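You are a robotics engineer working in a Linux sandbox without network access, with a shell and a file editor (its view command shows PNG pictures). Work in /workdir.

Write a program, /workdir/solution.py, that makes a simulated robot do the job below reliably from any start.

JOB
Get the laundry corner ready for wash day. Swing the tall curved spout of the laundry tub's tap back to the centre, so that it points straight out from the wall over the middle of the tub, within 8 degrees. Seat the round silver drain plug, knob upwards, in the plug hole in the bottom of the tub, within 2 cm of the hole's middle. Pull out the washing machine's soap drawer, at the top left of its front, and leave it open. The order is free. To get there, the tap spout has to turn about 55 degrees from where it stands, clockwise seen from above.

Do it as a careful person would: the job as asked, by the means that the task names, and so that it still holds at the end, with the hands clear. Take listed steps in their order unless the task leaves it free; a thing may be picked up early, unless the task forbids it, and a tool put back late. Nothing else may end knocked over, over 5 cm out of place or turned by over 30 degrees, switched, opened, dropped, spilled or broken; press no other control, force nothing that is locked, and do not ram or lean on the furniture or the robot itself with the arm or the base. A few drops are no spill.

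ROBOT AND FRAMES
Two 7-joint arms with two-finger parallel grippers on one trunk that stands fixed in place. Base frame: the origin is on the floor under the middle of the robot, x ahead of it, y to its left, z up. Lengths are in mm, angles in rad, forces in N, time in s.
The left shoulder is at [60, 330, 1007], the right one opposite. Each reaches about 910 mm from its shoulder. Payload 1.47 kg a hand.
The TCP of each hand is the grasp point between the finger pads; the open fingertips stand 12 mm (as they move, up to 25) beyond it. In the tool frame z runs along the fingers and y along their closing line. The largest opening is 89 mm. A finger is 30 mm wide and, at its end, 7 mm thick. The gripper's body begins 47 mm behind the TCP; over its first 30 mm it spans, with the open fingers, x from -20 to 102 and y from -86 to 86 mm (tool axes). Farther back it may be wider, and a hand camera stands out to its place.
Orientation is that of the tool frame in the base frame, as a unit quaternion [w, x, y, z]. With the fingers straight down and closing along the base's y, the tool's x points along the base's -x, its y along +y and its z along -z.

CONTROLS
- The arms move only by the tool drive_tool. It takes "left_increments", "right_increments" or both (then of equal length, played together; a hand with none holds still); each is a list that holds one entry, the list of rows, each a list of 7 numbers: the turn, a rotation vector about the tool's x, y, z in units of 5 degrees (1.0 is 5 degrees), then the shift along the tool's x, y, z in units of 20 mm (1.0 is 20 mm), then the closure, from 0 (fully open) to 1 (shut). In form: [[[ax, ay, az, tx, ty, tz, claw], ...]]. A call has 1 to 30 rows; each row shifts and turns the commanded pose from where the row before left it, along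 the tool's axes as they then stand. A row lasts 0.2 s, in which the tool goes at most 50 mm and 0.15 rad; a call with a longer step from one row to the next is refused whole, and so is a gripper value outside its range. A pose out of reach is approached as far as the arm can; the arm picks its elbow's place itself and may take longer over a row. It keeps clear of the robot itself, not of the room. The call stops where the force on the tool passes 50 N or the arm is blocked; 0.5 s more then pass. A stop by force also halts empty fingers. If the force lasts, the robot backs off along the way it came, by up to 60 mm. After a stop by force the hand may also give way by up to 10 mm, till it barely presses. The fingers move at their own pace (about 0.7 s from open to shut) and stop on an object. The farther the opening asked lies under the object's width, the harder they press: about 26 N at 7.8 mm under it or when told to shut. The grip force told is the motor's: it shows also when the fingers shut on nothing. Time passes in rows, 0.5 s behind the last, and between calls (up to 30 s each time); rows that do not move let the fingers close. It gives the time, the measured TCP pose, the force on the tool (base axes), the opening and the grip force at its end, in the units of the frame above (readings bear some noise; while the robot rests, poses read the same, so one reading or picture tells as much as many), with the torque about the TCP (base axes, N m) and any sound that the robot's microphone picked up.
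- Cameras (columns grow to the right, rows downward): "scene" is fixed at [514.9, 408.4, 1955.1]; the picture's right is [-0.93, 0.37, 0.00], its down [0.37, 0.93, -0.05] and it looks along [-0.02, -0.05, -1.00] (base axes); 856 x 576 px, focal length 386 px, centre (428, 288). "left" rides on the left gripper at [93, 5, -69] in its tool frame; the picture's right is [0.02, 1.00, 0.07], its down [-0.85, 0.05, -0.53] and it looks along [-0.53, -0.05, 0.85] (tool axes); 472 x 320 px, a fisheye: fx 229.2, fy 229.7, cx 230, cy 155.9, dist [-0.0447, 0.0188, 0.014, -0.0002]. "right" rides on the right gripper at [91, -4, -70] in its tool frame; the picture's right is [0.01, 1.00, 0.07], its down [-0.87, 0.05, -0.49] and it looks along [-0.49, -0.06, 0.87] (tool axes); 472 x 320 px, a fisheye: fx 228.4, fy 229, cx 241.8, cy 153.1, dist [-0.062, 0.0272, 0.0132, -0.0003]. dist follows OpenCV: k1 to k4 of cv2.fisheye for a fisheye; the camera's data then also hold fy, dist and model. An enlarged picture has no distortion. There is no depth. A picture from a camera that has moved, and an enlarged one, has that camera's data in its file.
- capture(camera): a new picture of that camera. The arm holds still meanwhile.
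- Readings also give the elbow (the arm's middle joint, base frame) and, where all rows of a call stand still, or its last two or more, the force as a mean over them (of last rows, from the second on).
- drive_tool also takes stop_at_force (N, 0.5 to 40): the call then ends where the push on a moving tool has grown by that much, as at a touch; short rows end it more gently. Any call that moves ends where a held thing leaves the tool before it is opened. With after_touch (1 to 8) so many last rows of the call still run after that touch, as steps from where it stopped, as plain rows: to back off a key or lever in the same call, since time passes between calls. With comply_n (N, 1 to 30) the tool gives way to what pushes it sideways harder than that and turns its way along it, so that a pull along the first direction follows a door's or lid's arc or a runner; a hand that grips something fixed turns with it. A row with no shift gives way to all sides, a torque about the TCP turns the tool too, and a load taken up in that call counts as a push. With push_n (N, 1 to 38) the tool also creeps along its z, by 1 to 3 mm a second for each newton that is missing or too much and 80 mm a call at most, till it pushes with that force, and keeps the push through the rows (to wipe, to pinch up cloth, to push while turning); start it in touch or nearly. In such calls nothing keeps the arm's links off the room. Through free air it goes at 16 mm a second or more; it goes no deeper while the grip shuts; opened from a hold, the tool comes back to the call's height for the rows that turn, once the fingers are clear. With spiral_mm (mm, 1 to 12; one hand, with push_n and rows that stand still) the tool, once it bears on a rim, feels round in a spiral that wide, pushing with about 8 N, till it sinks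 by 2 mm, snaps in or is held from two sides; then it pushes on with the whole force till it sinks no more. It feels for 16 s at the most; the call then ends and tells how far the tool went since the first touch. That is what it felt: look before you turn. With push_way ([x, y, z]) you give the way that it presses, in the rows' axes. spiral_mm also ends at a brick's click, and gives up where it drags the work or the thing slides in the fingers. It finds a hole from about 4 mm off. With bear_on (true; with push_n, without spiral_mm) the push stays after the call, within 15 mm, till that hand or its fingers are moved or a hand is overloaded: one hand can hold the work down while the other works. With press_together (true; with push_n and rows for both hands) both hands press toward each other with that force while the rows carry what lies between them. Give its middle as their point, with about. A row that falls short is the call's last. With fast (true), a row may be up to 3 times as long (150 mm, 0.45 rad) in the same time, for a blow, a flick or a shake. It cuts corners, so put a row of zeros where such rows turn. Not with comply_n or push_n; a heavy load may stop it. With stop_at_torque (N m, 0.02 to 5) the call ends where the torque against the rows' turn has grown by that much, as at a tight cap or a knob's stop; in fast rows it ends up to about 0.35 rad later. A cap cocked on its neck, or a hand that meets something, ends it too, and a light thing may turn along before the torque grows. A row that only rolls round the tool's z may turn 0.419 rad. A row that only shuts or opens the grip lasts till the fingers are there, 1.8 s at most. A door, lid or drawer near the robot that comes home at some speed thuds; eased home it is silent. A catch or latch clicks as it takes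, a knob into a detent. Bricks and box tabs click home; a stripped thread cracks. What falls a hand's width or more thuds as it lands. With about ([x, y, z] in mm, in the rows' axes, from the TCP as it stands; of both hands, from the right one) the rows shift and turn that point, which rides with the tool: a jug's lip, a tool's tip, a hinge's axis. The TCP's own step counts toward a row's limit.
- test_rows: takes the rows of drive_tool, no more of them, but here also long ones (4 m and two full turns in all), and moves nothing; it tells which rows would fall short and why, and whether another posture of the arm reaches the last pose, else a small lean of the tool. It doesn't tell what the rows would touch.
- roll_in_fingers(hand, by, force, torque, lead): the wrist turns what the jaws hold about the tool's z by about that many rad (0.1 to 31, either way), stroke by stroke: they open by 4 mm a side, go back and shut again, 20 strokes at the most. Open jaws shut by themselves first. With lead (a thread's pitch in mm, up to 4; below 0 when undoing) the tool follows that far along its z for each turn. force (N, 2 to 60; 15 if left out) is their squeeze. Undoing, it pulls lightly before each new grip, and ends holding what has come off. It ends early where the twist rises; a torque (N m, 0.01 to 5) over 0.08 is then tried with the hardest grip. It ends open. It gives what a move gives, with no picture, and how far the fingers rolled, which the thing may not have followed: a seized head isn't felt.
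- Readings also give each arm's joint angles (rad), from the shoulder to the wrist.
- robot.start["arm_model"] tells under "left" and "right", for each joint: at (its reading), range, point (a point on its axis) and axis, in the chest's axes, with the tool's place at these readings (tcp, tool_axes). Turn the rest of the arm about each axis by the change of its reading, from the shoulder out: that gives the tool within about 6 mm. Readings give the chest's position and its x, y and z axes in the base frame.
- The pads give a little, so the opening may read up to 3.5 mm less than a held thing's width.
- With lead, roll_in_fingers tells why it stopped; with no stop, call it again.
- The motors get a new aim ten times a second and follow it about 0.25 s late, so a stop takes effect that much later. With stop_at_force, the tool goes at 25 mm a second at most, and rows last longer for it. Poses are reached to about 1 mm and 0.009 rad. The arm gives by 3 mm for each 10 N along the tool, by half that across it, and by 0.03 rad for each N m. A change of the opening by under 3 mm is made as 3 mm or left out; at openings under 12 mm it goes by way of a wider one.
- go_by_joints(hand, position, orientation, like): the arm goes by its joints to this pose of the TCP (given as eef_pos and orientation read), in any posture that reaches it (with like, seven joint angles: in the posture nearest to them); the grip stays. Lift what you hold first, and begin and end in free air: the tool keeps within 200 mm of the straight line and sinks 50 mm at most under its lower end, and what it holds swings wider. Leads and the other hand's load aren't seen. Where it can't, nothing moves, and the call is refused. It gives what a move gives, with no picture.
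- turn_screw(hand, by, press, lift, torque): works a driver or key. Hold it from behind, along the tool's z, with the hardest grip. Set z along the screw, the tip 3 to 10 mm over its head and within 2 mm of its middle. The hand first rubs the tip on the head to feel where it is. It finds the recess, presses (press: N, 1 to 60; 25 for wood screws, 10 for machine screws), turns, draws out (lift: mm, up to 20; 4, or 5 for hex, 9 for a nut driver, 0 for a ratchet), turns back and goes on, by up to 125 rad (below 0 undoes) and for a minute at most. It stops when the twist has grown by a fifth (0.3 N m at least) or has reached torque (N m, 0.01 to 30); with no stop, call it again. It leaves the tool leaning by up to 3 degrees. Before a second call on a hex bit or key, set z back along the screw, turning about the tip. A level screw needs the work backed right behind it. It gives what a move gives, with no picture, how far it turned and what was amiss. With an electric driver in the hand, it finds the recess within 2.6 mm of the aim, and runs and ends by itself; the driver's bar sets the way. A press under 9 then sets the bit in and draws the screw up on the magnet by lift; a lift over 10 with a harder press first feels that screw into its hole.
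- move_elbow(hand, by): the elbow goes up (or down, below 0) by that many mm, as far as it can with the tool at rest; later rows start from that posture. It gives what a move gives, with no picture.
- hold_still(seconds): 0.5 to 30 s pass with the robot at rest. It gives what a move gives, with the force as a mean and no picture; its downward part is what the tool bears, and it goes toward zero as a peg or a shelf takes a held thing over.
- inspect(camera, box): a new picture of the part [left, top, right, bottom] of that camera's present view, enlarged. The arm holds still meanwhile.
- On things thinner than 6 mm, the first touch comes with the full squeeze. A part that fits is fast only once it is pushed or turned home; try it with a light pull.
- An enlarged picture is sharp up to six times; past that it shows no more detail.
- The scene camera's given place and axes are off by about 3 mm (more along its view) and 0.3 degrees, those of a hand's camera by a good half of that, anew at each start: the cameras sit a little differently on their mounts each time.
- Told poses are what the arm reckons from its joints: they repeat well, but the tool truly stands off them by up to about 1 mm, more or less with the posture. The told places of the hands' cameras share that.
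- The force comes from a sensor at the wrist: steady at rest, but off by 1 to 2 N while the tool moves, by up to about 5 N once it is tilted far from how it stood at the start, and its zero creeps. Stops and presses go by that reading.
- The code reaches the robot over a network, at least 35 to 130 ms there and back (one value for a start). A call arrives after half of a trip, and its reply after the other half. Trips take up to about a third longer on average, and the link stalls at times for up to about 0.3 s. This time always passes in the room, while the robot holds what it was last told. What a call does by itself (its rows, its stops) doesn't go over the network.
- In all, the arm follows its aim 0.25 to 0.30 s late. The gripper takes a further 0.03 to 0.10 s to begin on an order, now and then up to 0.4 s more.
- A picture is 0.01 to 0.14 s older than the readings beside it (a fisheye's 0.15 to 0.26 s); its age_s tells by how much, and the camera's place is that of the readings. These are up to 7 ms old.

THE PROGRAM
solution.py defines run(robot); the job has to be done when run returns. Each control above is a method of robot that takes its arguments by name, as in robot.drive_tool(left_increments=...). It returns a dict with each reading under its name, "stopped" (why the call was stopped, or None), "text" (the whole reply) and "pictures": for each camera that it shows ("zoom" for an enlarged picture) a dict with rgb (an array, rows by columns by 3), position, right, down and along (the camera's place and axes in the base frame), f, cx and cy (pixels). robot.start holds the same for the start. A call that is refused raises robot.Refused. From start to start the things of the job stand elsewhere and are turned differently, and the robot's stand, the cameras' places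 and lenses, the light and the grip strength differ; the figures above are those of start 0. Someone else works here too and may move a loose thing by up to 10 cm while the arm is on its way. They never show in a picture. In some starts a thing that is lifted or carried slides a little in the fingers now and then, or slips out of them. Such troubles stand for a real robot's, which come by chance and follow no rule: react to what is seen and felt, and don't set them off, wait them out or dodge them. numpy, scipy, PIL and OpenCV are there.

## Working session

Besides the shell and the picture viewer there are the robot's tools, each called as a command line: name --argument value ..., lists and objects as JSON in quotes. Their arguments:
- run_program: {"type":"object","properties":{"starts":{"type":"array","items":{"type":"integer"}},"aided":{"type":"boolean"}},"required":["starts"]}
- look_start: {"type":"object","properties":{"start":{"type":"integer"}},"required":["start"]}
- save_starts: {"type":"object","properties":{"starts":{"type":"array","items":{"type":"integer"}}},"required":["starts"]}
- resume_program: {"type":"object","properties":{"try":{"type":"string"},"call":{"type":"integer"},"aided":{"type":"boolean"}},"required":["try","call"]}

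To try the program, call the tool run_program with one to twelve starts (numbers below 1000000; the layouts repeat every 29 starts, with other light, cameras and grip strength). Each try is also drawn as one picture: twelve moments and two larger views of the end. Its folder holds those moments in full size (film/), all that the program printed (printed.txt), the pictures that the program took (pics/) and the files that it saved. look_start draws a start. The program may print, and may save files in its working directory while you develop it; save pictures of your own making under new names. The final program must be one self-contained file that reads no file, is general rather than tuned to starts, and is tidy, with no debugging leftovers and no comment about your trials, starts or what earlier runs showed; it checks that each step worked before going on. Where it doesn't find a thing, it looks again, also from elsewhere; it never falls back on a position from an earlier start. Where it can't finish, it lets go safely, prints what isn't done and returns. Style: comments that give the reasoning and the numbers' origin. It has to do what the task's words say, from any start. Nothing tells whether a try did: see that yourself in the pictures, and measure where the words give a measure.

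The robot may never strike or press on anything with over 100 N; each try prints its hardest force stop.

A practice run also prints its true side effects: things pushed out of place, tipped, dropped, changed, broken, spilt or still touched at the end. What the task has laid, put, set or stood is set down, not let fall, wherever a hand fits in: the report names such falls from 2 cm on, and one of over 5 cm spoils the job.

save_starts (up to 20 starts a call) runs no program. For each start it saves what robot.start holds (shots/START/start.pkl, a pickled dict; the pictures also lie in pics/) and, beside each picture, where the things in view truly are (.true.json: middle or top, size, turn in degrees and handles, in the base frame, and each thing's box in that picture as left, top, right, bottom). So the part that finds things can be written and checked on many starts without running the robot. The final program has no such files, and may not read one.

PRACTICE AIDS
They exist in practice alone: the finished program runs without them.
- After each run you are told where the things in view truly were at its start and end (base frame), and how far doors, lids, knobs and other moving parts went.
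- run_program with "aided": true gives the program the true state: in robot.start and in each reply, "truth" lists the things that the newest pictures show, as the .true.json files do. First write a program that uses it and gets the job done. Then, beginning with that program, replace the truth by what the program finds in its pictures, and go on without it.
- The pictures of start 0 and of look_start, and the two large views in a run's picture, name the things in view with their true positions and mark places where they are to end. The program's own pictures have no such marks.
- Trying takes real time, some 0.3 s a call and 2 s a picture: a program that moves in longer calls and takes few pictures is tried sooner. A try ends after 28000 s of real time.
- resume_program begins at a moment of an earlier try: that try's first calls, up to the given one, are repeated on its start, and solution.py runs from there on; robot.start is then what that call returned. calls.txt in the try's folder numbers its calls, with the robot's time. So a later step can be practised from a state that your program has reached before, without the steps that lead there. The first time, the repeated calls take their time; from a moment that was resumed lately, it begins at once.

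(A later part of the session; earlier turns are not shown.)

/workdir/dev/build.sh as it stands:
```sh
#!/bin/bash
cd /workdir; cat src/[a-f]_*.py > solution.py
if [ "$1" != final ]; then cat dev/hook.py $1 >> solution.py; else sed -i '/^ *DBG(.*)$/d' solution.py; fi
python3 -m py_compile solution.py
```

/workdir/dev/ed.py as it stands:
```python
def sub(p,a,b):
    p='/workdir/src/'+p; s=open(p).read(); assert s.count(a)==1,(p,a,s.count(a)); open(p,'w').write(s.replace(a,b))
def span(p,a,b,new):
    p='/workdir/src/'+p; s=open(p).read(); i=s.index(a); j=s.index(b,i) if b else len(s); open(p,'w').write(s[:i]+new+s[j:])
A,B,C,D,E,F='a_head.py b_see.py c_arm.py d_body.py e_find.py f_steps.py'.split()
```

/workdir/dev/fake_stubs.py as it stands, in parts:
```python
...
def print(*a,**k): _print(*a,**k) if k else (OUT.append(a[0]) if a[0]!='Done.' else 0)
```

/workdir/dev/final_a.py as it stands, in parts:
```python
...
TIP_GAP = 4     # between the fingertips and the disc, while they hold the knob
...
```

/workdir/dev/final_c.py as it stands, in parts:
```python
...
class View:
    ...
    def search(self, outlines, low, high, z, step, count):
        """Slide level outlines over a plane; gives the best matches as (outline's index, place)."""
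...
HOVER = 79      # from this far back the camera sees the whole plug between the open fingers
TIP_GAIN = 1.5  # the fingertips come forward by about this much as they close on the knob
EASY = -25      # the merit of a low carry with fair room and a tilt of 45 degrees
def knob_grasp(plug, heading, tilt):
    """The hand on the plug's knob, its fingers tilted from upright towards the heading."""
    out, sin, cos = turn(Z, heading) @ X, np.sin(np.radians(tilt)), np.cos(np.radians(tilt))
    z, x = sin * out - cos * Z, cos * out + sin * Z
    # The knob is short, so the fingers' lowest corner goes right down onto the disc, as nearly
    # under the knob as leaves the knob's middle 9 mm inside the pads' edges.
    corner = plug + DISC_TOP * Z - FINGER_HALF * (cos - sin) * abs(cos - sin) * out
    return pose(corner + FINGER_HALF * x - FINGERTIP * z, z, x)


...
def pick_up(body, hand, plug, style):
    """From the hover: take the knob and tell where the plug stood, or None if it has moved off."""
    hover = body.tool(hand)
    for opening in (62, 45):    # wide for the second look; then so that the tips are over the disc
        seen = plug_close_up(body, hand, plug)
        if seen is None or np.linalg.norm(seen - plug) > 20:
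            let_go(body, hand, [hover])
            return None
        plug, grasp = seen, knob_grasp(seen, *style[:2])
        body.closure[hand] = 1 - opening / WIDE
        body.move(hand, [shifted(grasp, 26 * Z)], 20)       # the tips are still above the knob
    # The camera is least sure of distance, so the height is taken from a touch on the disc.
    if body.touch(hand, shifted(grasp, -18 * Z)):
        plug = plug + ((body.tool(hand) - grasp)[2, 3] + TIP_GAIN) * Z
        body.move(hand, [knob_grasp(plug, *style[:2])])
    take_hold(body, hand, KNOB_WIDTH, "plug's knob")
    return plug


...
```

run_program --starts '[524,525,526,527,528]'

```text
start 524: the program ran to its end; ended at 174 s after 91 calls; force stops 0; side effects: none; picture: runs/036_start524/film.png
truly, at the start (base frame, mm): tap spout middle [980.0, 222.0, 1126.0], turned to 55.0 degrees (shut 0.0, open 60.0); plug middle [690.0, -284.0, 859.0], turned 86.0 degrees; laundry tub plug hole top [752.0, 280.0, 546.0], turned -89.0 degrees; washing machine soap drawer middle [573.0, -249.0, 765.0], slid to 0.0 (shut 0.0, open 200.0)
truly, at the end (base frame, mm): tap spout middle [946.0, 283.0, 1126.0], turned to 1.6 degrees (shut 0.0, open 60.0); plug middle [751.0, 278.0, 559.0], turned 101.0 degrees; laundry tub plug hole top [752.0, 280.0, 546.0], turned -89.0 degrees; washing machine soap drawer middle [378.0, -254.0, 765.0], slid to 194.7 (shut 0.0, open 200.0)
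truly, parts that move: tap spout turns from 0 (shut) to 60 (open) degrees: 55 at the start, 1.5 to 55.2 on the way, 1.6 at the end; washing machine soap drawer slides from 0 (shut) to 200 (open) mm: 0 at the start, 0 to 200 on the way, 194.7 at the end; hot tap turns from 0 (shut) to 85 (open) degrees: 0 at the start, 0 to 0 on the way, 0 at the end; cold tap turns from 0 (shut) to 85 (open) degrees: 0 at the start, 0 to 0 on the way, 0 at the end; washing machine program dial turns from 0 (shut) to 315 (open) degrees: 0 at the start, 0 to 0 on the way, 0 at the end; washing machine door turns from 0 (shut) to 130 (open) degrees: 0 at the start, 0 to 0 on the way, 0 at the end
Done.

start 525: the program ran to its end; ended at 131 s after 68 calls; force stops 0; side effects: none; picture: runs/036_start525/film.png
truly, at the start (base frame, mm): tap spout middle [56.0, 1062.0, 1127.0], turned to 55.0 degrees (shut 0.0, open 60.0); plug middle [687.0, 685.0, 860.0], turned 20.0 degrees; laundry tub plug hole top [-24.0, 840.0, 547.0], turned -4.0 degrees; washing machine soap drawer middle [484.0, 584.0, 766.0], slid to 27.7 (shut 0.0, open 200.0)
truly, at the end (base frame, mm): tap spout middle [-10.0, 1034.0, 1127.0], turned to 0.1 degrees (shut 0.0, open 60.0); plug middle [-25.0, 840.0, 560.0], turned 15.0 degrees; laundry tub plug hole top [-24.0, 840.0, 547.0], turned -4.0 degrees; washing machine soap drawer middle [472.0, 418.0, 766.0], slid to 194.3 (shut 0.0, open 200.0)
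truly, parts that move: tap spout turns from 0 (shut) to 60 (open) degrees: 55 at the start, 0.1 to 55 on the way, 0.1 at the end; washing machine soap drawer slides from 0 (shut) to 200 (open) mm: 27.7 at the start, 27.7 to 200 on the way, 194.3 at the end; cold tap turns from 0 (shut) to 85 (open) degrees: 0 at the start, 0 to 0 on the way, 0 at the end; hot tap turns from 0 (shut) to 85 (open) degrees: 0 at the start, 0 to 0 on the way, 0 at the end; washing machine program dial turns from 0 (shut) to 315 (open) degrees: 0 at the start, 0 to 0 on the way, 0 at the end; washing machine power button slides from 0 (shut) to 2 (open) mm: -0 at the start, -0 to -0 on the way, -0 at the end; washing machine start button slides from 0 (shut) to 2 (open) mm: -0 at the start, -0 to -0 on the way, -0 at the end; washer water valve turns from 0 (shut) to 90 (open) degrees: 0 at the start, 0 to 0 on the way, 0 at the end
Done.

start 526: the program ran to its end; ended at 174 s after 98 calls; force stops 1, the hardest at 50 N; side effects: none; picture: runs/036_start526/film.png
truly, at the start (base frame, mm): tap spout middle [671.0, 762.0, 1122.0], turned to 55.0 degrees (shut 0.0, open 60.0); plug middle [842.0, -98.0, 855.0], turned 114.0 degrees; laundry tub plug hole top [458.0, 661.0, 542.0], turned -49.0 degrees; washing machine soap drawer middle [631.0, 116.0, 761.0], slid to 35.1 (shut 0.0, open 200.0); fuse box cover middle [-216.0, 491.0, 1398.0], turned to -0.0 degrees (shut 0.0, open 100.0)
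truly, at the end (base frame, mm): tap spout middle [604.0, 789.0, 1122.0], turned to -0.4 degrees (shut 0.0, open 60.0); plug middle [455.0, 660.0, 555.0], turned 117.0 degrees; laundry tub plug hole top [458.0, 661.0, 542.0], turned -49.0 degrees; washing machine soap drawer middle [511.0, 12.0, 761.0], slid to 194.1 (shut 0.0, open 200.0); fuse box cover middle [-216.0, 491.0, 1398.0], turned to -0.0 degrees (shut 0.0, open 100.0)
truly, parts that move: tap spout turns from 0 (shut) to 60 (open) degrees: 55 at the start, -0.4 to 55 on the way, -0.4 at the end; washing machine soap drawer slides from 0 (shut) to 200 (open) mm: 35.1 at the start, 35.1 to 200 on the way, 194.1 at the end; fuse box cover turns from 0 (shut) to 100 (open) degrees: -0 at the start, -0 to -0 on the way, -0 at the end; cold tap turns from 0 (shut) to 85 (open) degrees: 0 at the start, 0 to 0 on the way, 0 at the end; hot tap turns from 0 (shut) to 85 (open) degrees: 0 at the start, 0 to 0 on the way, 0 at the end; washing machine program dial turns from 0 (shut) to 315 (open) degrees: 0 at the start, 0 to 0 on the way, 0 at the end; washing machine door turns from 0 (shut) to 130 (open) degrees: 0 at the start, 0 to 0 on the way, 0 at the end; washing machine power button slides from 0 (shut) to 2 (open) mm: -0 at the start, -0 to -0 on the way, -0 at the end
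Done.

start 527: the program ran to its end; ended at 142 s after 74 calls; force stops 0; side effects: none; picture: runs/036_start527/film.png
truly, at the start (base frame, mm): tap spout middle [564.0, 795.0, 1121.0], turned to 55.0 degrees (shut 0.0, open 60.0); plug middle [575.0, 161.0, 854.0], turned 133.0 degrees; laundry tub plug hole top [360.0, 676.0, 541.0], turned -44.0 degrees; washing machine soap drawer middle [584.0, 152.0, 760.0], slid to 29.1 (shut 0.0, open 200.0)
truly, at the end (base frame, mm): tap spout middle [497.0, 814.0, 1121.0], turned to 1.3 degrees (shut 0.0, open 60.0); plug middle [360.0, 676.0, 554.0], turned 120.0 degrees; laundry tub plug hole top [360.0, 676.0, 541.0], turned -44.0 degrees; washing machine soap drawer middle [469.0, 33.0, 760.0], slid to 194.4 (shut 0.0, open 200.0)
truly, parts that move: tap spout turns from 0 (shut) to 60 (open) degrees: 55 at the start, 1.3 to 55 on the way, 1.3 at the end; washing machine soap drawer slides from 0 (shut) to 200 (open) mm: 29.1 at the start, 29.1 to 200 on the way, 194.4 at the end; hot tap turns from 0 (shut) to 85 (open) degrees: 0 at the start, 0 to 0 on the way, 0 at the end; cold tap turns from 0 (shut) to 85 (open) degrees: 0 at the start, 0 to 0 on the way, 0 at the end; washing machine program dial turns from 0 (shut) to 315 (open) degrees: 0 at the start, 0 to 0 on the way, 0 at the end; washing machine door turns from 0 (shut) to 130 (open) degrees: 0 at the start, 0 to 0 on the way, 0 at the end
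Done.

start 528: the program ran to its end; ended at 128 s after 66 calls; force stops 0; side effects: none; picture: runs/036_start528/film.png
truly, at the start (base frame, mm): tap spout middle [745.0, 737.0, 1138.0], turned to 55.0 degrees (shut 0.0, open 60.0); plug middle [827.0, 91.0, 872.0], turned -6.0 degrees; laundry tub plug hole top [529.0, 641.0, 558.0], turned -50.0 degrees; washing machine soap drawer middle [694.0, 96.0, 778.0], slid to 29.7 (shut 0.0, open 200.0); fuse box cover middle [-148.0, 487.0, 1415.0], turned to -0.0 degrees (shut 0.0, open 100.0)
truly, at the end (base frame, mm): tap spout middle [678.0, 765.0, 1138.0], turned to -0.3 degrees (shut 0.0, open 60.0); plug middle [530.0, 642.0, 572.0], turned -34.0 degrees; laundry tub plug hole top [529.0, 641.0, 558.0], turned -50.0 degrees; washing machine soap drawer middle [567.0, -9.0, 778.0], slid to 194.2 (shut 0.0, open 200.0); fuse box cover middle [-148.0, 487.0, 1415.0], turned to -0.0 degrees (shut 0.0, open 100.0)
truly, parts that move: tap spout turns from 0 (shut) to 60 (open) degrees: 55 at the start, -0.3 to 55.1 on the way, -0.3 at the end; washing machine soap drawer slides from 0 (shut) to 200 (open) mm: 29.7 at the start, 29.7 to 200 on the way, 194.2 at the end; fuse box cover turns from 0 (shut) to 100 (open) degrees: -0 at the start, -0 to -0 on the way, -0 at the end; hot tap turns from 0 (shut) to 85 (open) degrees: 0 at the start, 0 to 0 on the way, 0 at the end; cold tap turns from 0 (shut) to 85 (open) degrees: 0 at the start, 0 to 0 on the way, 0 at the end; washing machine program dial turns from 0 (shut) to 315 (open) degrees: 0 at the start, 0 to 0 on the way, 0 at the end; washing machine power button slides from 0 (shut) to 2 (open) mm: -0 at the start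, -0 to -0 on the way, -0 at the end; washing machine door turns from 0 (shut) to 130 (open) degrees: 0 at the start, 0 to 0 on the way, 0 at the end
Done.
```

```bash
cd /workdir && cmp solution.py dev/final_c.py && echo same && grep -n -i "start [0-9]\|trial\|debug\|DBG\|truth\|pickle\|imwrite" solution.py; grep -n "^import\|^from\|print(" solution.py; python3 -m pyflakes solution.py 2>/dev/null
```

```text
same
9:import itertools
11:import cv2
12:import numpy as np
13:from scipy.ndimage import map_coordinates
14:from scipy.optimize import least_squares
15:from scipy.spatial.distance import cdist
16:from scipy.spatial.transform import Rotation
1206:            print(f"Setback: {reason}.")
1227:    print("\n".join(report) or "Done.")
```

```bash
cd /workdir && cat runs/036_start526/calls.txt | tr '\n' ';'; ls runs/036_start526/pics | grep png | tr '\n' ' '; cat dev/lg.sh; dev/build.sh
```

```text
1 4.1 s go_by_joints;2 5.5 s go_by_joints;3 6.8 s go_by_joints;4 8.0 s go_by_joints;5 8.1 s inspect;6 10.8 s go_by_joints;7 10.8 s inspect;8 12.9 s go_by_joints;9 13.0 s inspect;10 17.5 s go_by_joints;11 19.0 s go_by_joints;12 19.1 s inspect;13 21.4 s drive_tool;14 21.5 s inspect;15 23.0 s drive_tool;16 26.6 s drive_tool;17 27.4 s drive_tool;18 28.3 s drive_tool;19 29.7 s drive_tool;20 32.3 s drive_tool;21 33.1 s drive_tool;22 36.4 s drive_tool;23 37.9 s drive_tool;24 39.5 s drive_tool;25 40.8 s drive_tool;26 40.9 s inspect;27 45.5 s go_by_joints;28 47.9 s go_by_joints;29 49.3 s go_by_joints;30 51.5 s go_by_joints;31 52.8 s go_by_joints;32 52.9 s inspect;33 55.0 s drive_tool;34 55.1 s inspect;35 56.7 s drive_tool;36 57.8 s drive_tool;37 59.5 s drive_tool;38 60.9 s go_by_joints;39 63.2 s go_by_joints;40 63.3 s inspect;41 67.7 s go_by_joints;42 69.4 s go_by_joints;43 69.5 s inspect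;44 71.7 s drive_tool;45 71.7 s inspect;46 72.9 s drive_tool;47 76.5 s drive_tool;48 77.2 s drive_tool;49 78.6 s drive_tool;50 80.0 s drive_tool;51 84.5 s drive_tool;52 85.3 s drive_tool;53 88.4 s drive_tool;54 90.0 s drive_tool;55 91.5 s drive_tool;56 93.1 s drive_tool;57 93.2 s inspect;58 95.8 s go_by_joints;59 95.8 s inspect;60 99.0 s go_by_joints;61 101.3 s go_by_joints;62 103.8 s go_by_joints;63 109.2 s drive_tool;64 110.9 s drive_tool;65 116.3 s drive_tool;66 117.9 s drive_tool;67 119.2 s drive_tool;68 120.8 s drive_tool;69 122.9 s go_by_joints;70 125.0 s go_by_joints;71 127.0 s go_by_joints;72 128.4 s go_by_joints;73 129.6 s go_by_joints;74 129.7 s inspect;75 131.7 s go_by_joints;76 133.1 s go_by_joints;77 133.3 s inspect;78 137.8 s go_by_joints;79 141.5 s go_by_joints;80 142.9 s go_by_joints;81 144.2 s go_by_joints;82 145.8 s drive_tool;83 150.3 s drive_tool;84 151.9 s drive_tool;85 155.5 s drive_tool;86 158.7 s drive_tool;87 159.5 s drive_tool;88 161.0 s drive_tool;89 162.0 s drive_tool;90 163.6 s drive_tool;91 165.3 s go_by_joints;92 167.4 s go_by_joints;93 167.4 s inspect;94 171.0 s go_by_joints;95 173.9 s go_by_joints;96 174.0 s inspect;97 174.1 s inspect;98 174.4 s inspect;000_left.png 000_right.png 000_scene.png 006_zoom.png 009_zoom.png 011_zoom.png 015_zoom.png 017_zoom.png 032_zoom.png 040_zoom.png 042_zoom.png 050_zoom.png 054_zoom.png 056_zoom.png 071_zoom.png 074_zoom.png 094_zoom.png 097_zoom.png 117_zoom.png 120_zoom.png 121_zoom.png 123_zoom.png #!/bin/bash
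# compact log: lg.sh RUN [from to]
sed -E "s/ q \[[^]]*\]//; s/\{'camera': '([a-z]+)', 'box': [^}]*\}/\1/; s/ +/ /g; s/\[ /[/g" /workdir/runs/$1/log.txt | sed -n "${2:-1},${3:-999}p" | cut -c1-${W:-170}
```

View /workdir/runs/036_start526/film.png

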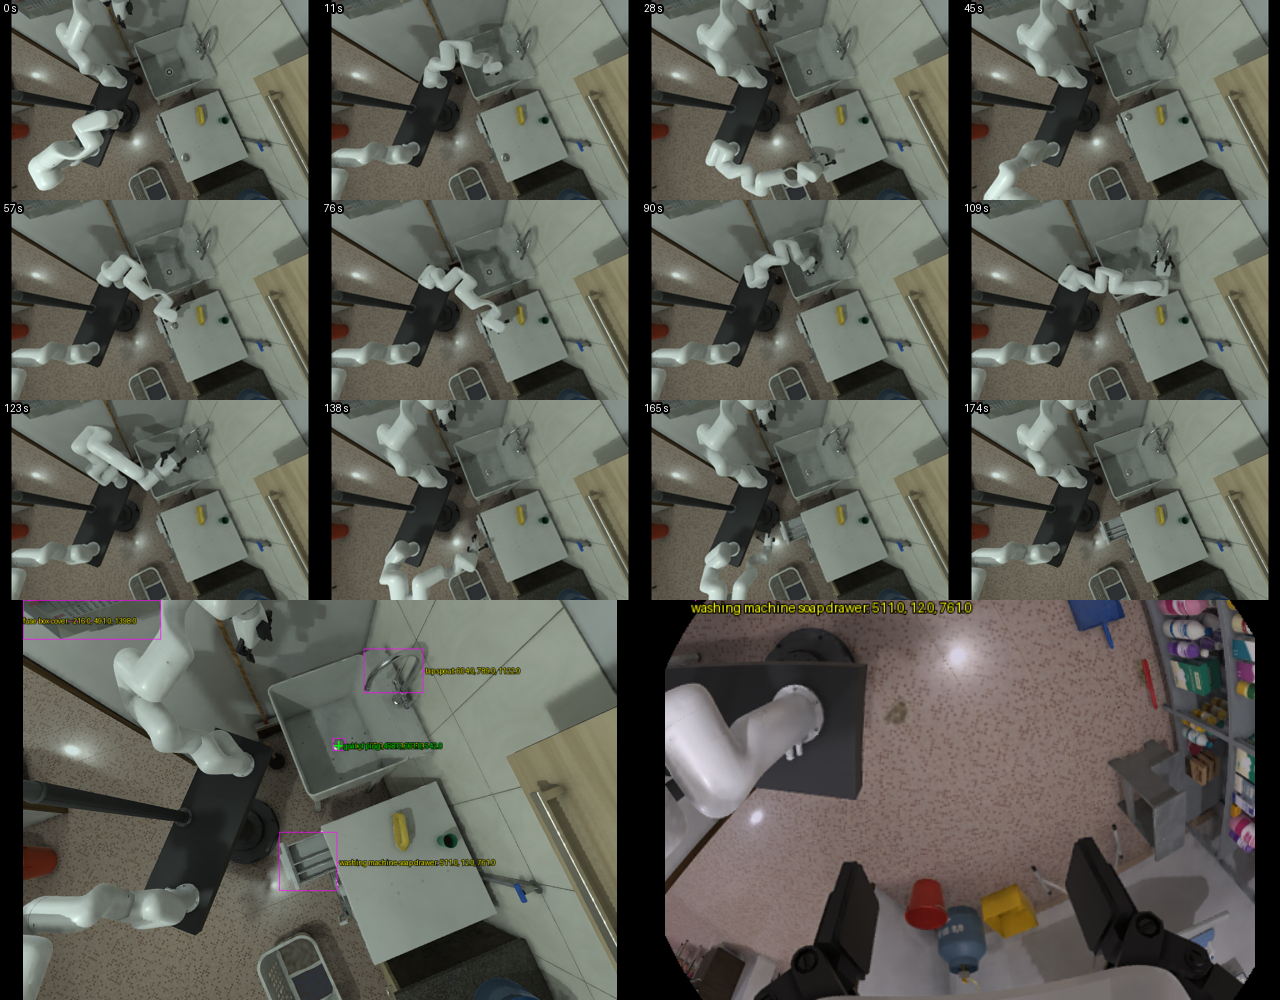

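run_program --starts '[526]' --aided true

```text
start 526: the program ran to its end; ended at 156 s after 85 calls; force stops 0; side effects: none; picture: runs/037_start526/film.png
truly, at the start (base frame, mm): tap spout middle [671.0, 762.0, 1122.0], turned to 55.0 degrees (shut 0.0, open 60.0); plug middle [842.0, -98.0, 855.0], turned 114.0 degrees; laundry tub plug hole top [458.0, 661.0, 542.0], turned -49.0 degrees; washing machine soap drawer middle [631.0, 116.0, 761.0], slid to 35.1 (shut 0.0, open 200.0); fuse box cover middle [-216.0, 491.0, 1398.0], turned to -0.0 degrees (shut 0.0, open 100.0)
truly, at the end (base frame, mm): tap spout middle [604.0, 789.0, 1122.0], turned to -0.4 degrees (shut 0.0, open 60.0); plug middle [456.0, 660.0, 555.0], turned 116.0 degrees; laundry tub plug hole top [458.0, 661.0, 542.0], turned -49.0 degrees; washing machine soap drawer middle [511.0, 12.0, 761.0], slid to 194.3 (shut 0.0, open 200.0); fuse box cover middle [-216.0, 491.0, 1398.0], turned to -0.0 degrees (shut 0.0, open 100.0)
truly, parts that move: tap spout turns from 0 (shut) to 60 (open) degrees: 55 at the start, -0.4 to 55 on the way, -0.4 at the end; washing machine soap drawer slides from 0 (shut) to 200 (open) mm: 35.1 at the start, 35.1 to 200 on the way, 194.3 at the end; fuse box cover turns from 0 (shut) to 100 (open) degrees: -0 at the start, -0 to -0 on the way, -0 at the end; cold tap turns from 0 (shut) to 85 (open) degrees: 0 at the start, 0 to 0 on the way, 0 at the end; hot tap turns from 0 (shut) to 85 (open) degrees: 0 at the start, 0 to 0 on the way, 0 at the end; washing machine program dial turns from 0 (shut) to 315 (open) degrees: 0 at the start, 0 to 0 on the way, 0 at the end; washing machine door turns from 0 (shut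) to 130 (open) degrees: 0 at the start, 0 to 0 on the way, 0 at the end; washing machine power button slides from 0 (shut) to 2 (open) mm: -0 at the start, -0 to -0 on the way, -0 at the end
Done.
```

```bash
cd /workdir && python3 - <<'EOF'
for r in ('036','037'):
    L=[l.split() for l in open(f'runs/{r}_start526/calls.txt')]; t=0; o=[]
    for l in L:
        o.append(f"{l[0]}{l[3][0]}:{float(l[1])-t:.1f}"); t=float(l[1])
    print(r,' '.join(o))
from PIL import Image
ims=[Image.open(f'runs/036_start526/pics/{n}_zoom.png').convert('RGB') for n in ('032','040','042','050','054','056')]
ims=[i.resize((int(i.width*330/i.height),330)) for i in ims]
W=max(sum(i.width for i in ims[:3]),sum(i.width for i in ims[3:])); M=Image.new('RGB',(W,660))
for r in range(2):
    x=0
    for i in ims[3*r:3*r+3]: M.paste(i,(x,330*r)); x+=i.width
M.save('/tmp/z.png')
EOF
W=150 dev/lg.sh 037_start526 | grep -v "go_by\|plug?" | sed -n 8,90p
```

```text
036 1g:4.1 2g:1.4 3g:1.3 4g:1.2 5i:0.1 6g:2.7 7i:0.0 8g:2.1 9i:0.1 10g:4.5 11g:1.5 12i:0.1 13d:2.3 14i:0.1 15d:1.5 16d:3.6 17d:0.8 18d:0.9 19d:1.4 20d:2.6 21d:0.8 22d:3.3 23d:1.5 24d:1.6 25d:1.3 26i:0.1 27g:4.6 28g:2.4 29g:1.4 30g:2.2 31g:1.3 32i:0.1 33d:2.1 34i:0.1 35d:1.6 36d:1.1 37d:1.7 38g:1.4 39g:2.3 40i:0.1 41g:4.4 42g:1.7 43i:0.1 44d:2.2 45i:0.0 46d:1.2 47d:3.6 48d:0.7 49d:1.4 50d:1.4 51d:4.5 52d:0.8 53d:3.1 54d:1.6 55d:1.5 56d:1.6 57i:0.1 58g:2.6 59i:0.0 60g:3.2 61g:2.3 62g:2.5 63d:5.4 64d:1.7 65d:5.4 66d:1.6 67d:1.3 68d:1.6 69g:2.1 70g:2.1 71g:2.0 72g:1.4 73g:1.2 74i:0.1 75g:2.0 76g:1.4 77i:0.2 78g:4.5 79g:3.7 80g:1.4 81g:1.3 82d:1.6 83d:4.5 84d:1.6 85d:3.6 86d:3.2 87d:0.8 88d:1.5 89d:1.0 90d:1.6 91g:1.7 92g:2.1 93i:0.0 94g:3.6 95g:2.9 96i:0.1 97i:0.1 98i:0.3
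037 1g:3.5 2g:1.5 3g:2.0 4g:1.1 5i:0.1 6g:2.7 7i:0.0 8g:2.1 9i:0.1 10g:4.1 11g:1.6 12i:0.1 13d:2.4 14i:0.1 15d:1.2 16d:3.7 17d:0.8 18d:1.5 19d:1.4 20d:2.5 21d:0.8 22d:3.3 23d:1.4 24d:1.6 25d:1.6 26i:0.0 27g:4.9 28g:1.6 29g:2.2 30g:1.5 31g:1.4 32i:0.1 33d:1.3 34i:0.1 35d:1.5 36d:3.6 37d:0.8 38d:1.5 39d:1.4 40d:4.0 41d:0.7 42d:3.2 43d:1.6 44d:1.5 45d:1.6 46i:0.1 47g:2.5 48i:0.1 49g:3.6 50g:1.5 51g:2.4 52d:6.1 53d:1.8 54d:5.4 55d:1.6 56d:1.5 57d:1.6 58g:2.7 59g:1.8 60g:1.8 61i:0.1 62g:1.9 63g:1.6 64i:0.1 65g:3.8 66g:2.9 67g:2.9 68d:2.0 69d:5.3 70d:1.6 71d:3.6 72d:2.9 73d:0.8 74d:1.6 75d:0.9 76d:1.6 77g:1.7 78g:1.7 79i:0.1 80g:3.8 81g:2.6 82g:1.9 83i:0.1 84i:0.1 85i:0.3
 #12 inspect right [(' spout', 55.0, None), ('plug', [842.0, -98.0, 855.0], 0), ('drawer', 35.1, None)]
 #13 drive r t 21.30 p [840. -96.2 906.5] F [-0.4 0. 0.1] w 62.00 
 #14 inspect right [(' spout', 55.0, None), ('plug', [842.0, -98.0, 855.0], 0), ('drawer', 35.1, None)]
 #15 drive r t 22.60 p [840.9 -95.8 906.7] F [-0.4 0.1 0.1] w 44.80 
 #16 drive r t 26.30 p [841. -96.7 876. ] F [-0.6 0.1 0.2] w 44.80 !! stopped in row 16 (right hand): the force on the tool changed by as much as was 
felt [0.7 -0.1 -4.2]
 #17 drive r t 27.10 p [840.5 -95.6 876.8] F [-0.5 0.3 -0.3] w 44.80 
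 #18 drive r t 28.60 p [840.6 -96.1 877.9] F [-1. -0.7 1.9] w 20.00 
 #19 drive r t 30.00 p [840.6 -95.6 922.1] F [0. 0.2 -0.7] w 20.00 
 #20 drive r t 32.50 p [599.1 170.2 909.7] F [-0.3 0.3 -0.6] w 20.00 
 #21 drive r t 33.30 p [599.3 169.9 904.6] F [-0.1 0.1 -0.7] w 20.00 
 #22 drive r t 36.60 p [600.1 169.9 877.7] F [0.1 0. -0.1] w 20.00 !! stopped in row 14 (right hand): the force on the tool changed by as much as was 
set [0.4 1. -2.5]
 #23 drive r t 38.00 p [600.1 169.9 877.7] F [-0.1 0. -0.2] w 49.60 
 #24 drive r t 39.60 p [560.9 153.5 946.6] F [-0.1 -0.2 -0.2] w 49.60 
 #25 drive r t 41.20 p [561. 153.7 947.7] F [0.1 0. -0.2] w 88.80 
 #26 inspect right [(' spout', 55.0, None), ('plug', [601.0, 170.0, 855.0], 0), ('drawer', 35.1, None)]
LIKE right [0.71, 0.478, 0.11, 1.653, -0.515, 0.546, 0.777] [-0.178, 0.028, -0.024, 1.698, -0.29, 1.18, -0.358] [-0.009, 0.03, -0.201, 1.695, -0.283, 
carry left [0. 0. 0.] [113. 0. 16. 45.] 46.55
 #32 inspect left [(' spout', 55.0, None), ('plug', [601.0, 170.0, 855.0], 0), ('drawer', 35.1, None)]
 #33 drive l t 54.20 p [602.1 169.8 901.5] F [0.2 -0.3 0.3] w 62.00 
 #34 inspect left [(' spout', 55.0, None), ('plug', [601.0, 170.0, 855.0], 0), ('drawer', 35.1, None)]
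 #35 drive l t 55.80 p [602.6 172. 901.7] F [0. 0. 0.1] w 44.80 
 #36 drive l t 59.40 p [602.3 171.9 872. ] F [-0.1 -0.2 0.8] w 44.80 !! stopped in row 15 (left hand): the force on the tool changed by as much as was
felt [-0.4 -0.2 -3.9]
 #37 drive l t 60.20 p [602.3 171.8 872.8] F [0. -0.1 0.1] w 44.80 
 #38 drive l t 61.70 p [602.6 171.7 873.8] F [1. -0.6 2.1] w 19.60 
 #39 drive l t 63.10 p [603. 171.7 918.7] F [-0.1 -0.1 -0.4] w 19.60 
 #40 drive l t 67.10 p [456.7 662.7 606.1] F [0.3 0. 0.2] w 19.60 
 #41 drive l t 67.80 p [456.4 662.3 601.1] F [0. -0.2 -0.1] w 19.60 
 #42 drive l t 71.00 p [456.9 662.2 574. ] F [1.1 0.8 -1.9] w 19.60 !! stopped in row 13 (left hand): the force on the tool changed by as much as was 
set [0.1 0.7 -1.9]
 #43 drive l t 72.60 p [456.7 662. 574.9] F [0.1 -0.2 0.1] w 49.60 
 #44 drive l t 74.10 p [456.1 661.8 655.6] F [-0.1 -0.3 -0.1] w 49.60 
 #45 drive l t 75.70 p [456.4 662. 655.8] F [0. -0.2 0. ] w 88.30 
 #46 inspect left [(' spout', 55.0, None), ('plug', [456.0, 660.0, 555.0], 0), ('drawer', 35.1, None)]
 #48 inspect scene [(' spout', 55.0, None), ('plug', [456.0, 660.0, 555.0], 0), ('drawer', 35.1, None)]
best 55.00 0.66 0.58
spout style left 0.00 (0, 15, 1) 50.90
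 #52 drive l t 92.00 p [681.8 642.9 1094.4] F [-0.1 0.2 0.4] w 88.30 
 #53 drive l t 93.80 p [682.1 642.6 1094.3] F [-0.3 -0.4 0.4] w 22.80 
 #54 drive l t 99.20 p [512.7 709.9 1093.4] F [0.9 -0.2 -0.4] w 22.80 
 #55 drive l t 100.80 p [512.5 710.4 1093.7] F [0. -0.3 -0.3] w 49.10 
 #56 drive l t 102.30 p [468.5 672.3 1109. ] F [0. -0.2 -0.2] w 49.10 
 #57 drive l t 103.90 p [468.7 672.2 1109. ] F [0. -0.3 -0.2] w 88.80 
 #61 inspect scene [(' spout', -0.4, None), ('plug', [456.0, 660.0, 555.0], 0), ('drawer', 35.1, None)]
best 0.00 0.76 0.50
 #64 inspect right [(' spout', -0.4, None), ('plug', [456.0, 660.0, 555.0], 0), ('drawer', 35.1, None)]
best 31 0.49 0.41
drawer style right ledge 200 (30, 0, 1) 48.94
 #68 drive r t 125.50 p [545.4 -20.4 749. ] F [-0.4 -0.1 -0.3] w 51.70 
 #69 drive r t 130.80 p [562. 26.7 749.4] F [-0.7 0. -0.3] w 51.70 
 #70 drive r t 132.40 p [561.1 26.2 747.4] F [-0.2 0.6 -2. ] w 23.70 
 #71 drive r t 136.00 p [455.6 -66.3 747.3] F [2.3 -1.7 -0.4] w 23.90 
 #72 drive r t 138.90 p [437.8 -81.7 747.3] F [0.8 -0.4 0. ] w 23.90 !! stopped in row 12 (right hand): the force on the tool changed by as much as wa
 #73 drive r t 139.70 p [442.2 -77.8 747.2] F [-0.1 -0.6 -0.2] w 23.70 
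 #74 drive r t 141.30 p [442.2 -77.8 747.2] F [-0.4 -0.2 -0.2] w 49.10 
 #75 drive r t 142.20 p [428. -115. 747.6] F [-0.8 -0.1 -0.6] w 49.10 
 #76 drive r t 143.80 p [428. -115. 747.7] F [-0.8 0. -0.6] w 88.80 
 #79 inspect right [(' spout', -0.4, None), ('plug', [456.0, 660.0, 555.0], 0), ('drawer', 194.3, None)]
best 192 0.61 0.35
 #83 inspect scene [(' spout', -0.4, None), ('plug', [456.0, 660.0, 555.0], 0), ('drawer', 194.3, None)]
 #84 inspect scene [(' spout', -0.4, None), ('plug', [456.0, 660.0, 555.0], 0), ('drawer', 194.3, None)]
 #85 inspect scene [(' spout', -0.4, None), ('plug', [456.0, 660.0, 555.0], 0), ('drawer', 194.3, None)]
best -1.00 0.77 0.49
```

View /tmp/z.png

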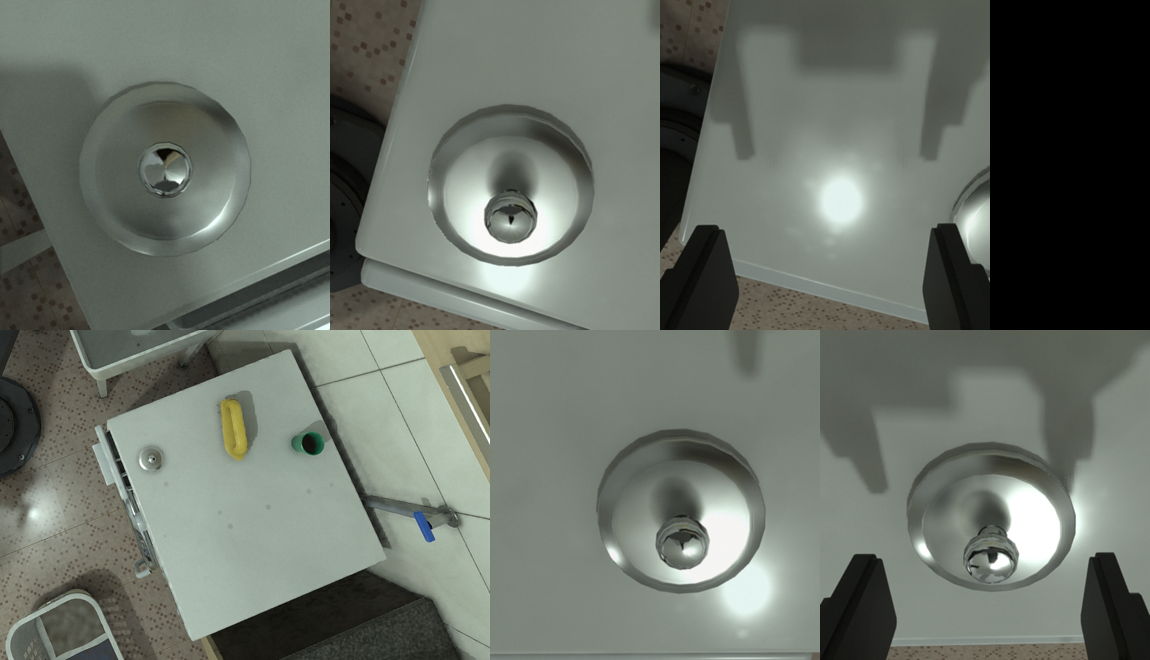

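```bash
cd /workdir && cat > solution.py <<'EOF'
def run(robot):
    s = robot.start
    print(s.get("stopped"))
    print("\n".join(l for l in s["text"].split("\n") if not l.startswith(("left", "chest"))))
EOF
```

```text
(no output)
```

resume_program --try "036_start526" --call 18

```text
start 526: the program ran to its end; ended at 28 s after 0 calls; force stops 1, the hardest at 50 N; side effects: tub drain plug is still touched; picture: runs/038_start526/film.png
truly, at the start (base frame, mm): tap spout middle [671.0, 762.0, 1122.0], turned to 55.0 degrees (shut 0.0, open 60.0); plug middle [842.0, -98.0, 855.0], turned 114.0 degrees; laundry tub plug hole top [458.0, 661.0, 542.0], turned -49.0 degrees; washing machine soap drawer middle [631.0, 116.0, 761.0], slid to 35.1 (shut 0.0, open 200.0); fuse box cover middle [-216.0, 491.0, 1398.0], turned to -0.0 degrees (shut 0.0, open 100.0)
truly, at the end (base frame, mm): tap spout middle [671.0, 762.0, 1122.0], turned to 55.0 degrees (shut 0.0, open 60.0); plug middle [842.0, -97.0, 855.0], turned 113.0 degrees; laundry tub plug hole top [458.0, 661.0, 542.0], turned -49.0 degrees; washing machine soap drawer middle [631.0, 116.0, 761.0], slid to 35.1 (shut 0.0, open 200.0); washing machine program dial middle [707.0, -57.0, 768.0], turned to 0.0 degrees (shut 0.0, open 315.0); scrubbing brush middle [849.0, 263.0, 883.0], turned -63.0 degrees; fuse box cover middle [-216.0, 491.0, 1398.0], turned to -0.0 degrees (shut 0.0, open 100.0); detergent cup middle [1035.0, 292.0, 877.0], turned -9.0 degrees
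truly, parts that move: tap spout turns from 0 (shut) to 60 (open) degrees: 55 at the start, 55 to 55 on the way, 55 at the end; washing machine soap drawer slides from 0 (shut) to 200 (open) mm: 35.1 at the start, 35.1 to 35.1 on the way, 35.1 at the end; fuse box cover turns from 0 (shut) to 100 (open) degrees: -0 at the start, -0 to -0 on the way, -0 at the end; cold tap turns from 0 (shut) to 85 (open) degrees: 0 at the start, 0 to 0 on the way, 0 at the end; hot tap turns from 0 (shut) to 85 (open) degrees: 0 at the start, 0 to 0 on the way, 0 at the end; washing machine program dial turns from 0 (shut) to 315 (open) degrees: 0 at the start, 0 to 0 on the way, 0 at the end
stopped in row 1 (right hand): the force on the tool passed its limit at 50 N (the readings are from after the stop); the commanded pose is now the measured one
time: 28.3
right_eef_pos: [840.4, -96.8, 877.8]
right_orientation: [-0.089, 0.911, 0.306, 0.261]
right_wrist_force: [-0.3, 0.3, -0.7]
right_mean force: [-1.17, -0.81, 0.99]
right_wrist_torque: [-0.01, -0.06, -0.03]
right_width: 20.0
right_finger_force: 28.1
right_joint angles: [0.005, 1.112, 0.518, 0.89, -0.304, 0.7, -0.332]
right_elbow: [342.8, -301.8, 1096.1]
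right joints allow a turn about the tool's z of: [3.665, -2.967]
stops so far: 1, the hardest at 50 N
stopped in row 1 (right hand): the force on the tool passed its limit at 50 N (the readings are from after the stop); the commanded pose is now the measured one
```

resume_program --try "036_start526" --call 17

```text
start 526: the program ran to its end; ended at 27 s after 0 calls; force stops 0; side effects: none; picture: runs/039_start526/film.png
truly, at the start (base frame, mm): tap spout middle [671.0, 762.0, 1122.0], turned to 55.0 degrees (shut 0.0, open 60.0); plug middle [842.0, -98.0, 855.0], turned 114.0 degrees; laundry tub plug hole top [458.0, 661.0, 542.0], turned -49.0 degrees; washing machine soap drawer middle [631.0, 116.0, 761.0], slid to 35.1 (shut 0.0, open 200.0); fuse box cover middle [-216.0, 491.0, 1398.0], turned to -0.0 degrees (shut 0.0, open 100.0)
truly, at the end (base frame, mm): tap spout middle [671.0, 762.0, 1122.0], turned to 55.0 degrees (shut 0.0, open 60.0); plug middle [842.0, -98.0, 855.0], turned 114.0 degrees; laundry tub plug hole top [458.0, 661.0, 542.0], turned -49.0 degrees; washing machine soap drawer middle [631.0, 116.0, 761.0], slid to 35.1 (shut 0.0, open 200.0); washing machine program dial middle [707.0, -57.0, 768.0], turned to 0.0 degrees (shut 0.0, open 315.0); scrubbing brush middle [849.0, 263.0, 883.0], turned -63.0 degrees; fuse box cover middle [-216.0, 491.0, 1398.0], turned to -0.0 degrees (shut 0.0, open 100.0); detergent cup middle [1035.0, 292.0, 877.0], turned -9.0 degrees
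truly, parts that move: tap spout turns from 0 (shut) to 60 (open) degrees: 55 at the start, 55 to 55 on the way, 55 at the end; washing machine soap drawer slides from 0 (shut) to 200 (open) mm: 35.1 at the start, 35.1 to 35.1 on the way, 35.1 at the end; fuse box cover turns from 0 (shut) to 100 (open) degrees: -0 at the start, -0 to -0 on the way, -0 at the end; cold tap turns from 0 (shut) to 85 (open) degrees: 0 at the start, 0 to 0 on the way, 0 at the end; hot tap turns from 0 (shut) to 85 (open) degrees: 0 at the start, 0 to 0 on the way, 0 at the end; washing machine program dial turns from 0 (shut) to 315 (open) degrees: 0 at the start, 0 to 0 on the way, 0 at the end
None
time: 27.4
right_eef_pos: [840.4, -96.7, 876.8]
right_orientation: [-0.089, 0.911, 0.306, 0.261]
right_wrist_force: [-0.2, 0.2, -0.1]
right_wrist_torque: [-0.02, -0.03, -0.02]
right_width: 44.8
right_finger_force: 0.0
right_joint angles: [0.005, 1.11, 0.518, 0.895, -0.304, 0.696, -0.33]
right_elbow: [343.0, -303.0, 1095.8]
right joints allow a turn about the tool's z of: [3.665, -2.967]
```

resume_program --try "036_start526" --call 16

```text
start 526: the program ran to its end; ended at 27 s after 0 calls; force stops 0; side effects: tub drain plug is still touched; picture: runs/040_start526/film.png
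truly, at the start (base frame, mm): tap spout middle [671.0, 762.0, 1122.0], turned to 55.0 degrees (shut 0.0, open 60.0); plug middle [842.0, -98.0, 855.0], turned 114.0 degrees; laundry tub plug hole top [458.0, 661.0, 542.0], turned -49.0 degrees; washing machine soap drawer middle [631.0, 116.0, 761.0], slid to 35.1 (shut 0.0, open 200.0); fuse box cover middle [-216.0, 491.0, 1398.0], turned to -0.0 degrees (shut 0.0, open 100.0)
truly, at the end (base frame, mm): tap spout middle [671.0, 762.0, 1122.0], turned to 55.0 degrees (shut 0.0, open 60.0); plug middle [842.0, -98.0, 855.0], turned 114.0 degrees; laundry tub plug hole top [458.0, 661.0, 542.0], turned -49.0 degrees; washing machine soap drawer middle [631.0, 116.0, 761.0], slid to 35.1 (shut 0.0, open 200.0); washing machine program dial middle [707.0, -57.0, 768.0], turned to 0.0 degrees (shut 0.0, open 315.0); scrubbing brush middle [849.0, 263.0, 883.0], turned -63.0 degrees; fuse box cover middle [-216.0, 491.0, 1398.0], turned to -0.0 degrees (shut 0.0, open 100.0); detergent cup middle [1035.0, 292.0, 877.0], turned -9.0 degrees
truly, parts that move: tap spout turns from 0 (shut) to 60 (open) degrees: 55 at the start, 55 to 55 on the way, 55 at the end; washing machine soap drawer slides from 0 (shut) to 200 (open) mm: 35.1 at the start, 35.1 to 35.1 on the way, 35.1 at the end; fuse box cover turns from 0 (shut) to 100 (open) degrees: -0 at the start, -0 to -0 on the way, -0 at the end; cold tap turns from 0 (shut) to 85 (open) degrees: 0 at the start, 0 to 0 on the way, 0 at the end; hot tap turns from 0 (shut) to 85 (open) degrees: 0 at the start, 0 to 0 on the way, 0 at the end; washing machine program dial turns from 0 (shut) to 315 (open) degrees: 0 at the start, 0 to 0 on the way, 0 at the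 end
stopped in row 15 (right hand): the force on the tool changed by as much as was asked; the commanded pose now lies on the row's line, as far along as the tool got
time: 26.6
right_eef_pos: [840.6, -96.8, 876.0]
right_orientation: [-0.088, 0.911, 0.305, 0.261]
right_wrist_force: [-0.5, 0.0, 0.6]
right_wrist_torque: [-0.01, -0.03, -0.02]
right_width: 44.8
right_finger_force: 0.0
right_joint angles: [0.005, 1.112, 0.517, 0.894, -0.304, 0.695, -0.33]
right_elbow: [343.0, -303.0, 1095.8]
right joints allow a turn about the tool's z of: [3.665, -2.967]
stopped in row 15 (right hand): the force on the tool changed by as much as was asked; the commanded pose now lies on the row's line, as far along as the tool got
```

```bash
cd /workdir && cp dev/final_c.py solution.py && cat > dev/rise.py <<'EOF'
import glob,re,sys,numpy as np
np.set_printoptions(precision=1,suppress=True,linewidth=200)
def pf(l):
    g=re.findall(r'\[(.*?)\]',l); return np.array(g[0].split(),float),np.array(g[1].split(),float),float(re.search(r' w ([\d.]+)',l).group(1))
for pat in sys.argv[1:]:
  for f in sorted(glob.glob(f'/workdir/runs/{pat}*/log.txt')):
    L=open(f).read().split('\n'); st=''
    for i,l in enumerate(L):
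        if l.startswith('carry'): st=re.findall(r'\[(.*?)\]',l)[1].split()[1]
        if l.startswith('felt'):
            a,b,c=pf(L[i-1]),pf(L[i+1]),pf(L[i+2])
            print(f.split('/')[3],'tilt',st,'up %.1f'%(b[0]-a[0])[2],'grip',c[0]-b[0],'F',c[1],'w',c[2],'!!' if '!!' in L[i+2] else '')
EOF
python3 dev/rise.py 019 020 026 028 037; grep -n "TIP_GAIN\|DISC_TOP" dev/final_a.py; sed -n '/^def pick_up/,/^def set_down/p' dev/final_a.py
```

```text
019_start133 tilt 60. up 4.0 grip [-0.1  0.1 -0.1] F [-0.3  0.5 -0.3] w 20.0 
019_start133 tilt 0. up 4.4 grip [ 0.1 -0.1 -0.7] F [ 0.1 -0.1  0.1] w 19.6 
019_start134 tilt 0. up 3.0 grip [0.  0.1 0.1] F [ 0.2  0.  -0.2] w 20.8 
019_start135 tilt 0. up 4.1 grip [ 0.   0.1 -0.3] F [0.  0.5 0.3] w 20.9 
019_start136 tilt 0. up 4.2 grip [-0.1  0.1 -0.3] F [-0.5  0.2 -0.2] w 20.8 
019_start137 tilt 22. up 4.1 grip [-0.1  0.2  0. ] F [-0.3  0.5  0.4] w 20.4 
019_start137 tilt 22. up 4.0 grip [ 0.   0.2 -0.2] F [0.3 0.5 0. ] w 20.1 
019_start137 tilt 22. up 4.0 grip [ 0.2  0.1 -0.1] F [ 0.   0.1 -0.2] w 20.1 
019_start138 tilt 7. up 4.1 grip [0.1 0.  0.2] F [0.2 0.4 0.3] w 20.0 
019_start139 tilt 14. up 4.4 grip [ 0.   0.1 -0.2] F [ 0.1  0.3 -0.1] w 20.5 
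019_start140 tilt 14. up 3.5 grip [0.  0.1 0.1] F [-0.4 -0.1  0.2] w 20.8 
019_start141 tilt 32. up 4.1 grip [ 0.  -0.1 -0.2] F [-0.2 -0.5  0.5] w 20.0 
019_start142 tilt 22. up 4.0 grip [ 0.  -0.1  0.1] F [ 0.7 -0.5 -0.4] w 20.8 
019_start146 tilt 32. up 4.5 grip [ 0.4 -0.1 -0.9] F [-1.5 -0.1 -0.2] w 20.0 
019_start146 tilt 0. up 4.5 grip [-0.2  0.  -0.4] F [0.1 0.1 0.1] w 20.4 
019_start148 tilt 7. up 3.9 grip [-0.2  0.2  0.1] F [-0.1  0.   0. ] w 20.3 
020_start12 tilt 0. up 4.2 grip [-0.1  0.  -0.2] F [-0.2 -0.3 -0.2] w 19.9 
020_start130 tilt 22. up 4.4 grip [ 0.   0.1 -0.1] F [-0.2  0.6  0.1] w 20.8 
020_start138 tilt 7. up 3.4 grip [0.  0.  0.5] F [0.5 0.1 0.1] w 20.0 
020_start147 tilt 22. up 4.3 grip [ 0.  -0.1 -0.2] F [-0.2 -0.3 -0.3] w 20.4 
020_start5 tilt 22. up 4.3 grip [ 0.   0.  -0.2] F [-0.1 -0.9 -0.3] w 20.9 
026_start300 tilt 22. up 0.9 grip [ 0.6 -0.1  1.2] F [-0.3 -0.3  1.6] w 20.0 
026_start301 tilt 0. up 1.2 grip [0.  0.1 0.5] F [0.2 0.8 1.6] w 20.4 
026_start302 tilt 0. up 1.0 grip [-0.3  0.3  1. ] F [ 0.1 -0.1  1.1] w 20.4 
026_start302 tilt 14. up 0.7 grip [-0.1 -0.1  1.2] F [0.3 0.2 2.1] w 20.4 
026_start303 tilt 7. up 1.8 grip [-0.1 -0.1  0.1] F [ 0.3 -0.3  0. ] w 20.3 
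026_start304 tilt 22. up 1.1 grip [0.  0.  0.5] F [-0.7  0.   1. ] w 20.8 
026_start305 tilt 14. up 1.3 grip [ 0.2 -0.1  0.9] F [0.4 0.5 1.7] w 20.3 
026_start306 tilt 0. up 1.5 grip [-0.2 -0.1  0.2] F [0.  0.4 1.2] w 20.3 
026_start306 tilt 22. up 1.0 grip [ 0.  -0.4  0.9] F [ 0.3 -0.8  2.2] w 20.8 
026_start307 tilt 60. up 0.4 grip [0.2 0.  1. ] F [0.1 0.6 1. ] w 20.0 
026_start307 tilt 0. up 0.9 grip [0.1 0.1 1.2] F [0.7 0.4 2.4] w 19.6 
026_start308 tilt 0. up 0.9 grip [0.2 0.1 0.7] F [0.  0.1 1.6] w 20.0 
026_start308 tilt 7. up 1.9 grip [ 0.2  0.1 -0.1] F [0.8 0.1 0.6] w 20.8 
026_start309 tilt 0. up 1.3 grip [-0.2  0.   0.3] F [-0.4 -0.1  0.2] w 20.1 
026_start310 tilt 0. up 1.0 grip [0.  0.1 1. ] F [ 0.1 -0.3  1.8] w 20.5 
026_start311 tilt 22. up 0.9 grip [-0.1 -0.1  0.7] F [-1.1 -0.6  1.4] w 20.5 
028_start12 tilt 0. up 0.8 grip [0.2 0.2 0.8] F [0.6 0.1 2.1] w 19.9 
028_start219 tilt 0. up 1.2 grip [0.2 0.1 0.7] F [0.4 0.6 1.8] w 20.4 
028_start222 tilt 0. up 0.7 grip [0.  0.1 1.1] F [0.4 0.5 1.6] w 20.8 
028_start305 tilt 60. up 0.4 grip [0.2 0.2 1.8] F [-0.5 -0.2  1.7] w 20.0 
028_start305 tilt 0. up 1.1 grip [-0.1  0.3  0.7] F [ 0.1 -0.1  1.2] w 20.0 
037_start526 tilt 32. up 0.8 grip [ 0.1 -0.5  1.1] F [-1.  -0.7  1.9] w 20.0 
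037_start526 tilt 0. up 0.8 grip [ 0.3 -0.1  1. ] F [ 1.  -0.6  2.1] w 19.6 
def pick_up(body, hand, plug, style):
    """From the hover: take the knob and tell where the plug stood, or None if it has moved off."""
    hover = body.tool(hand)
    for opening in (62, 45):    # wide for the second look; then so that the tips are over the disc
        seen = plug_close_up(body, hand, plug)
        if seen is None or np.linalg.norm(seen - plug) > 20:
            let_go(body, hand, [hover])
            return None
        plug, grasp = seen, knob_grasp(seen, *style[:2])
        body.closure[hand] = 1 - opening / WIDE
        body.move(hand, [shifted(grasp, 22 * Z)], 20)       # the tips are still above the knob
    # The camera is least sure of distance, so the height is taken from a touch on the disc.
    if body.touch(hand, shifted(grasp, -22 * Z)):
        body.move(hand, [shifted(grasp, ((body.tool(hand) - grasp)[2, 3] + TIP_GAP) * Z)])
    take_hold(body, hand, KNOB_WIDTH, "plug's knob")
    return plug


def set_down(body, hand, down):
```

```bash
cd /workdir && python3 - <<'EOF'
exec(open('dev/ed.py').read())
sub(F,'''TIP_GAIN = 1.5  # the fingertips come forward by about this much as they close on the knob''',
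'''TIP_GAP = 3     # the fingertips come forward by 2 mm as they close, and a pose may be 1 mm off''')
sub(F,'''+ TIP_GAIN) * Z''','''+ TIP_GAP) * Z''')
sub(F,'''lowest corner goes right down onto the disc, as nearly''','''lowest corner goes right down to the disc, as nearly''')
EOF
dev/build.sh; grep -n "TIP_GA" solution.py
```

```text
920:TIP_GAP = 3     # the fingertips come forward by 2 mm as they close, and a pose may be 1 mm off
1021:        plug = plug + ((body.tool(hand) - grasp)[2, 3] + TIP_GAP) * Z
```

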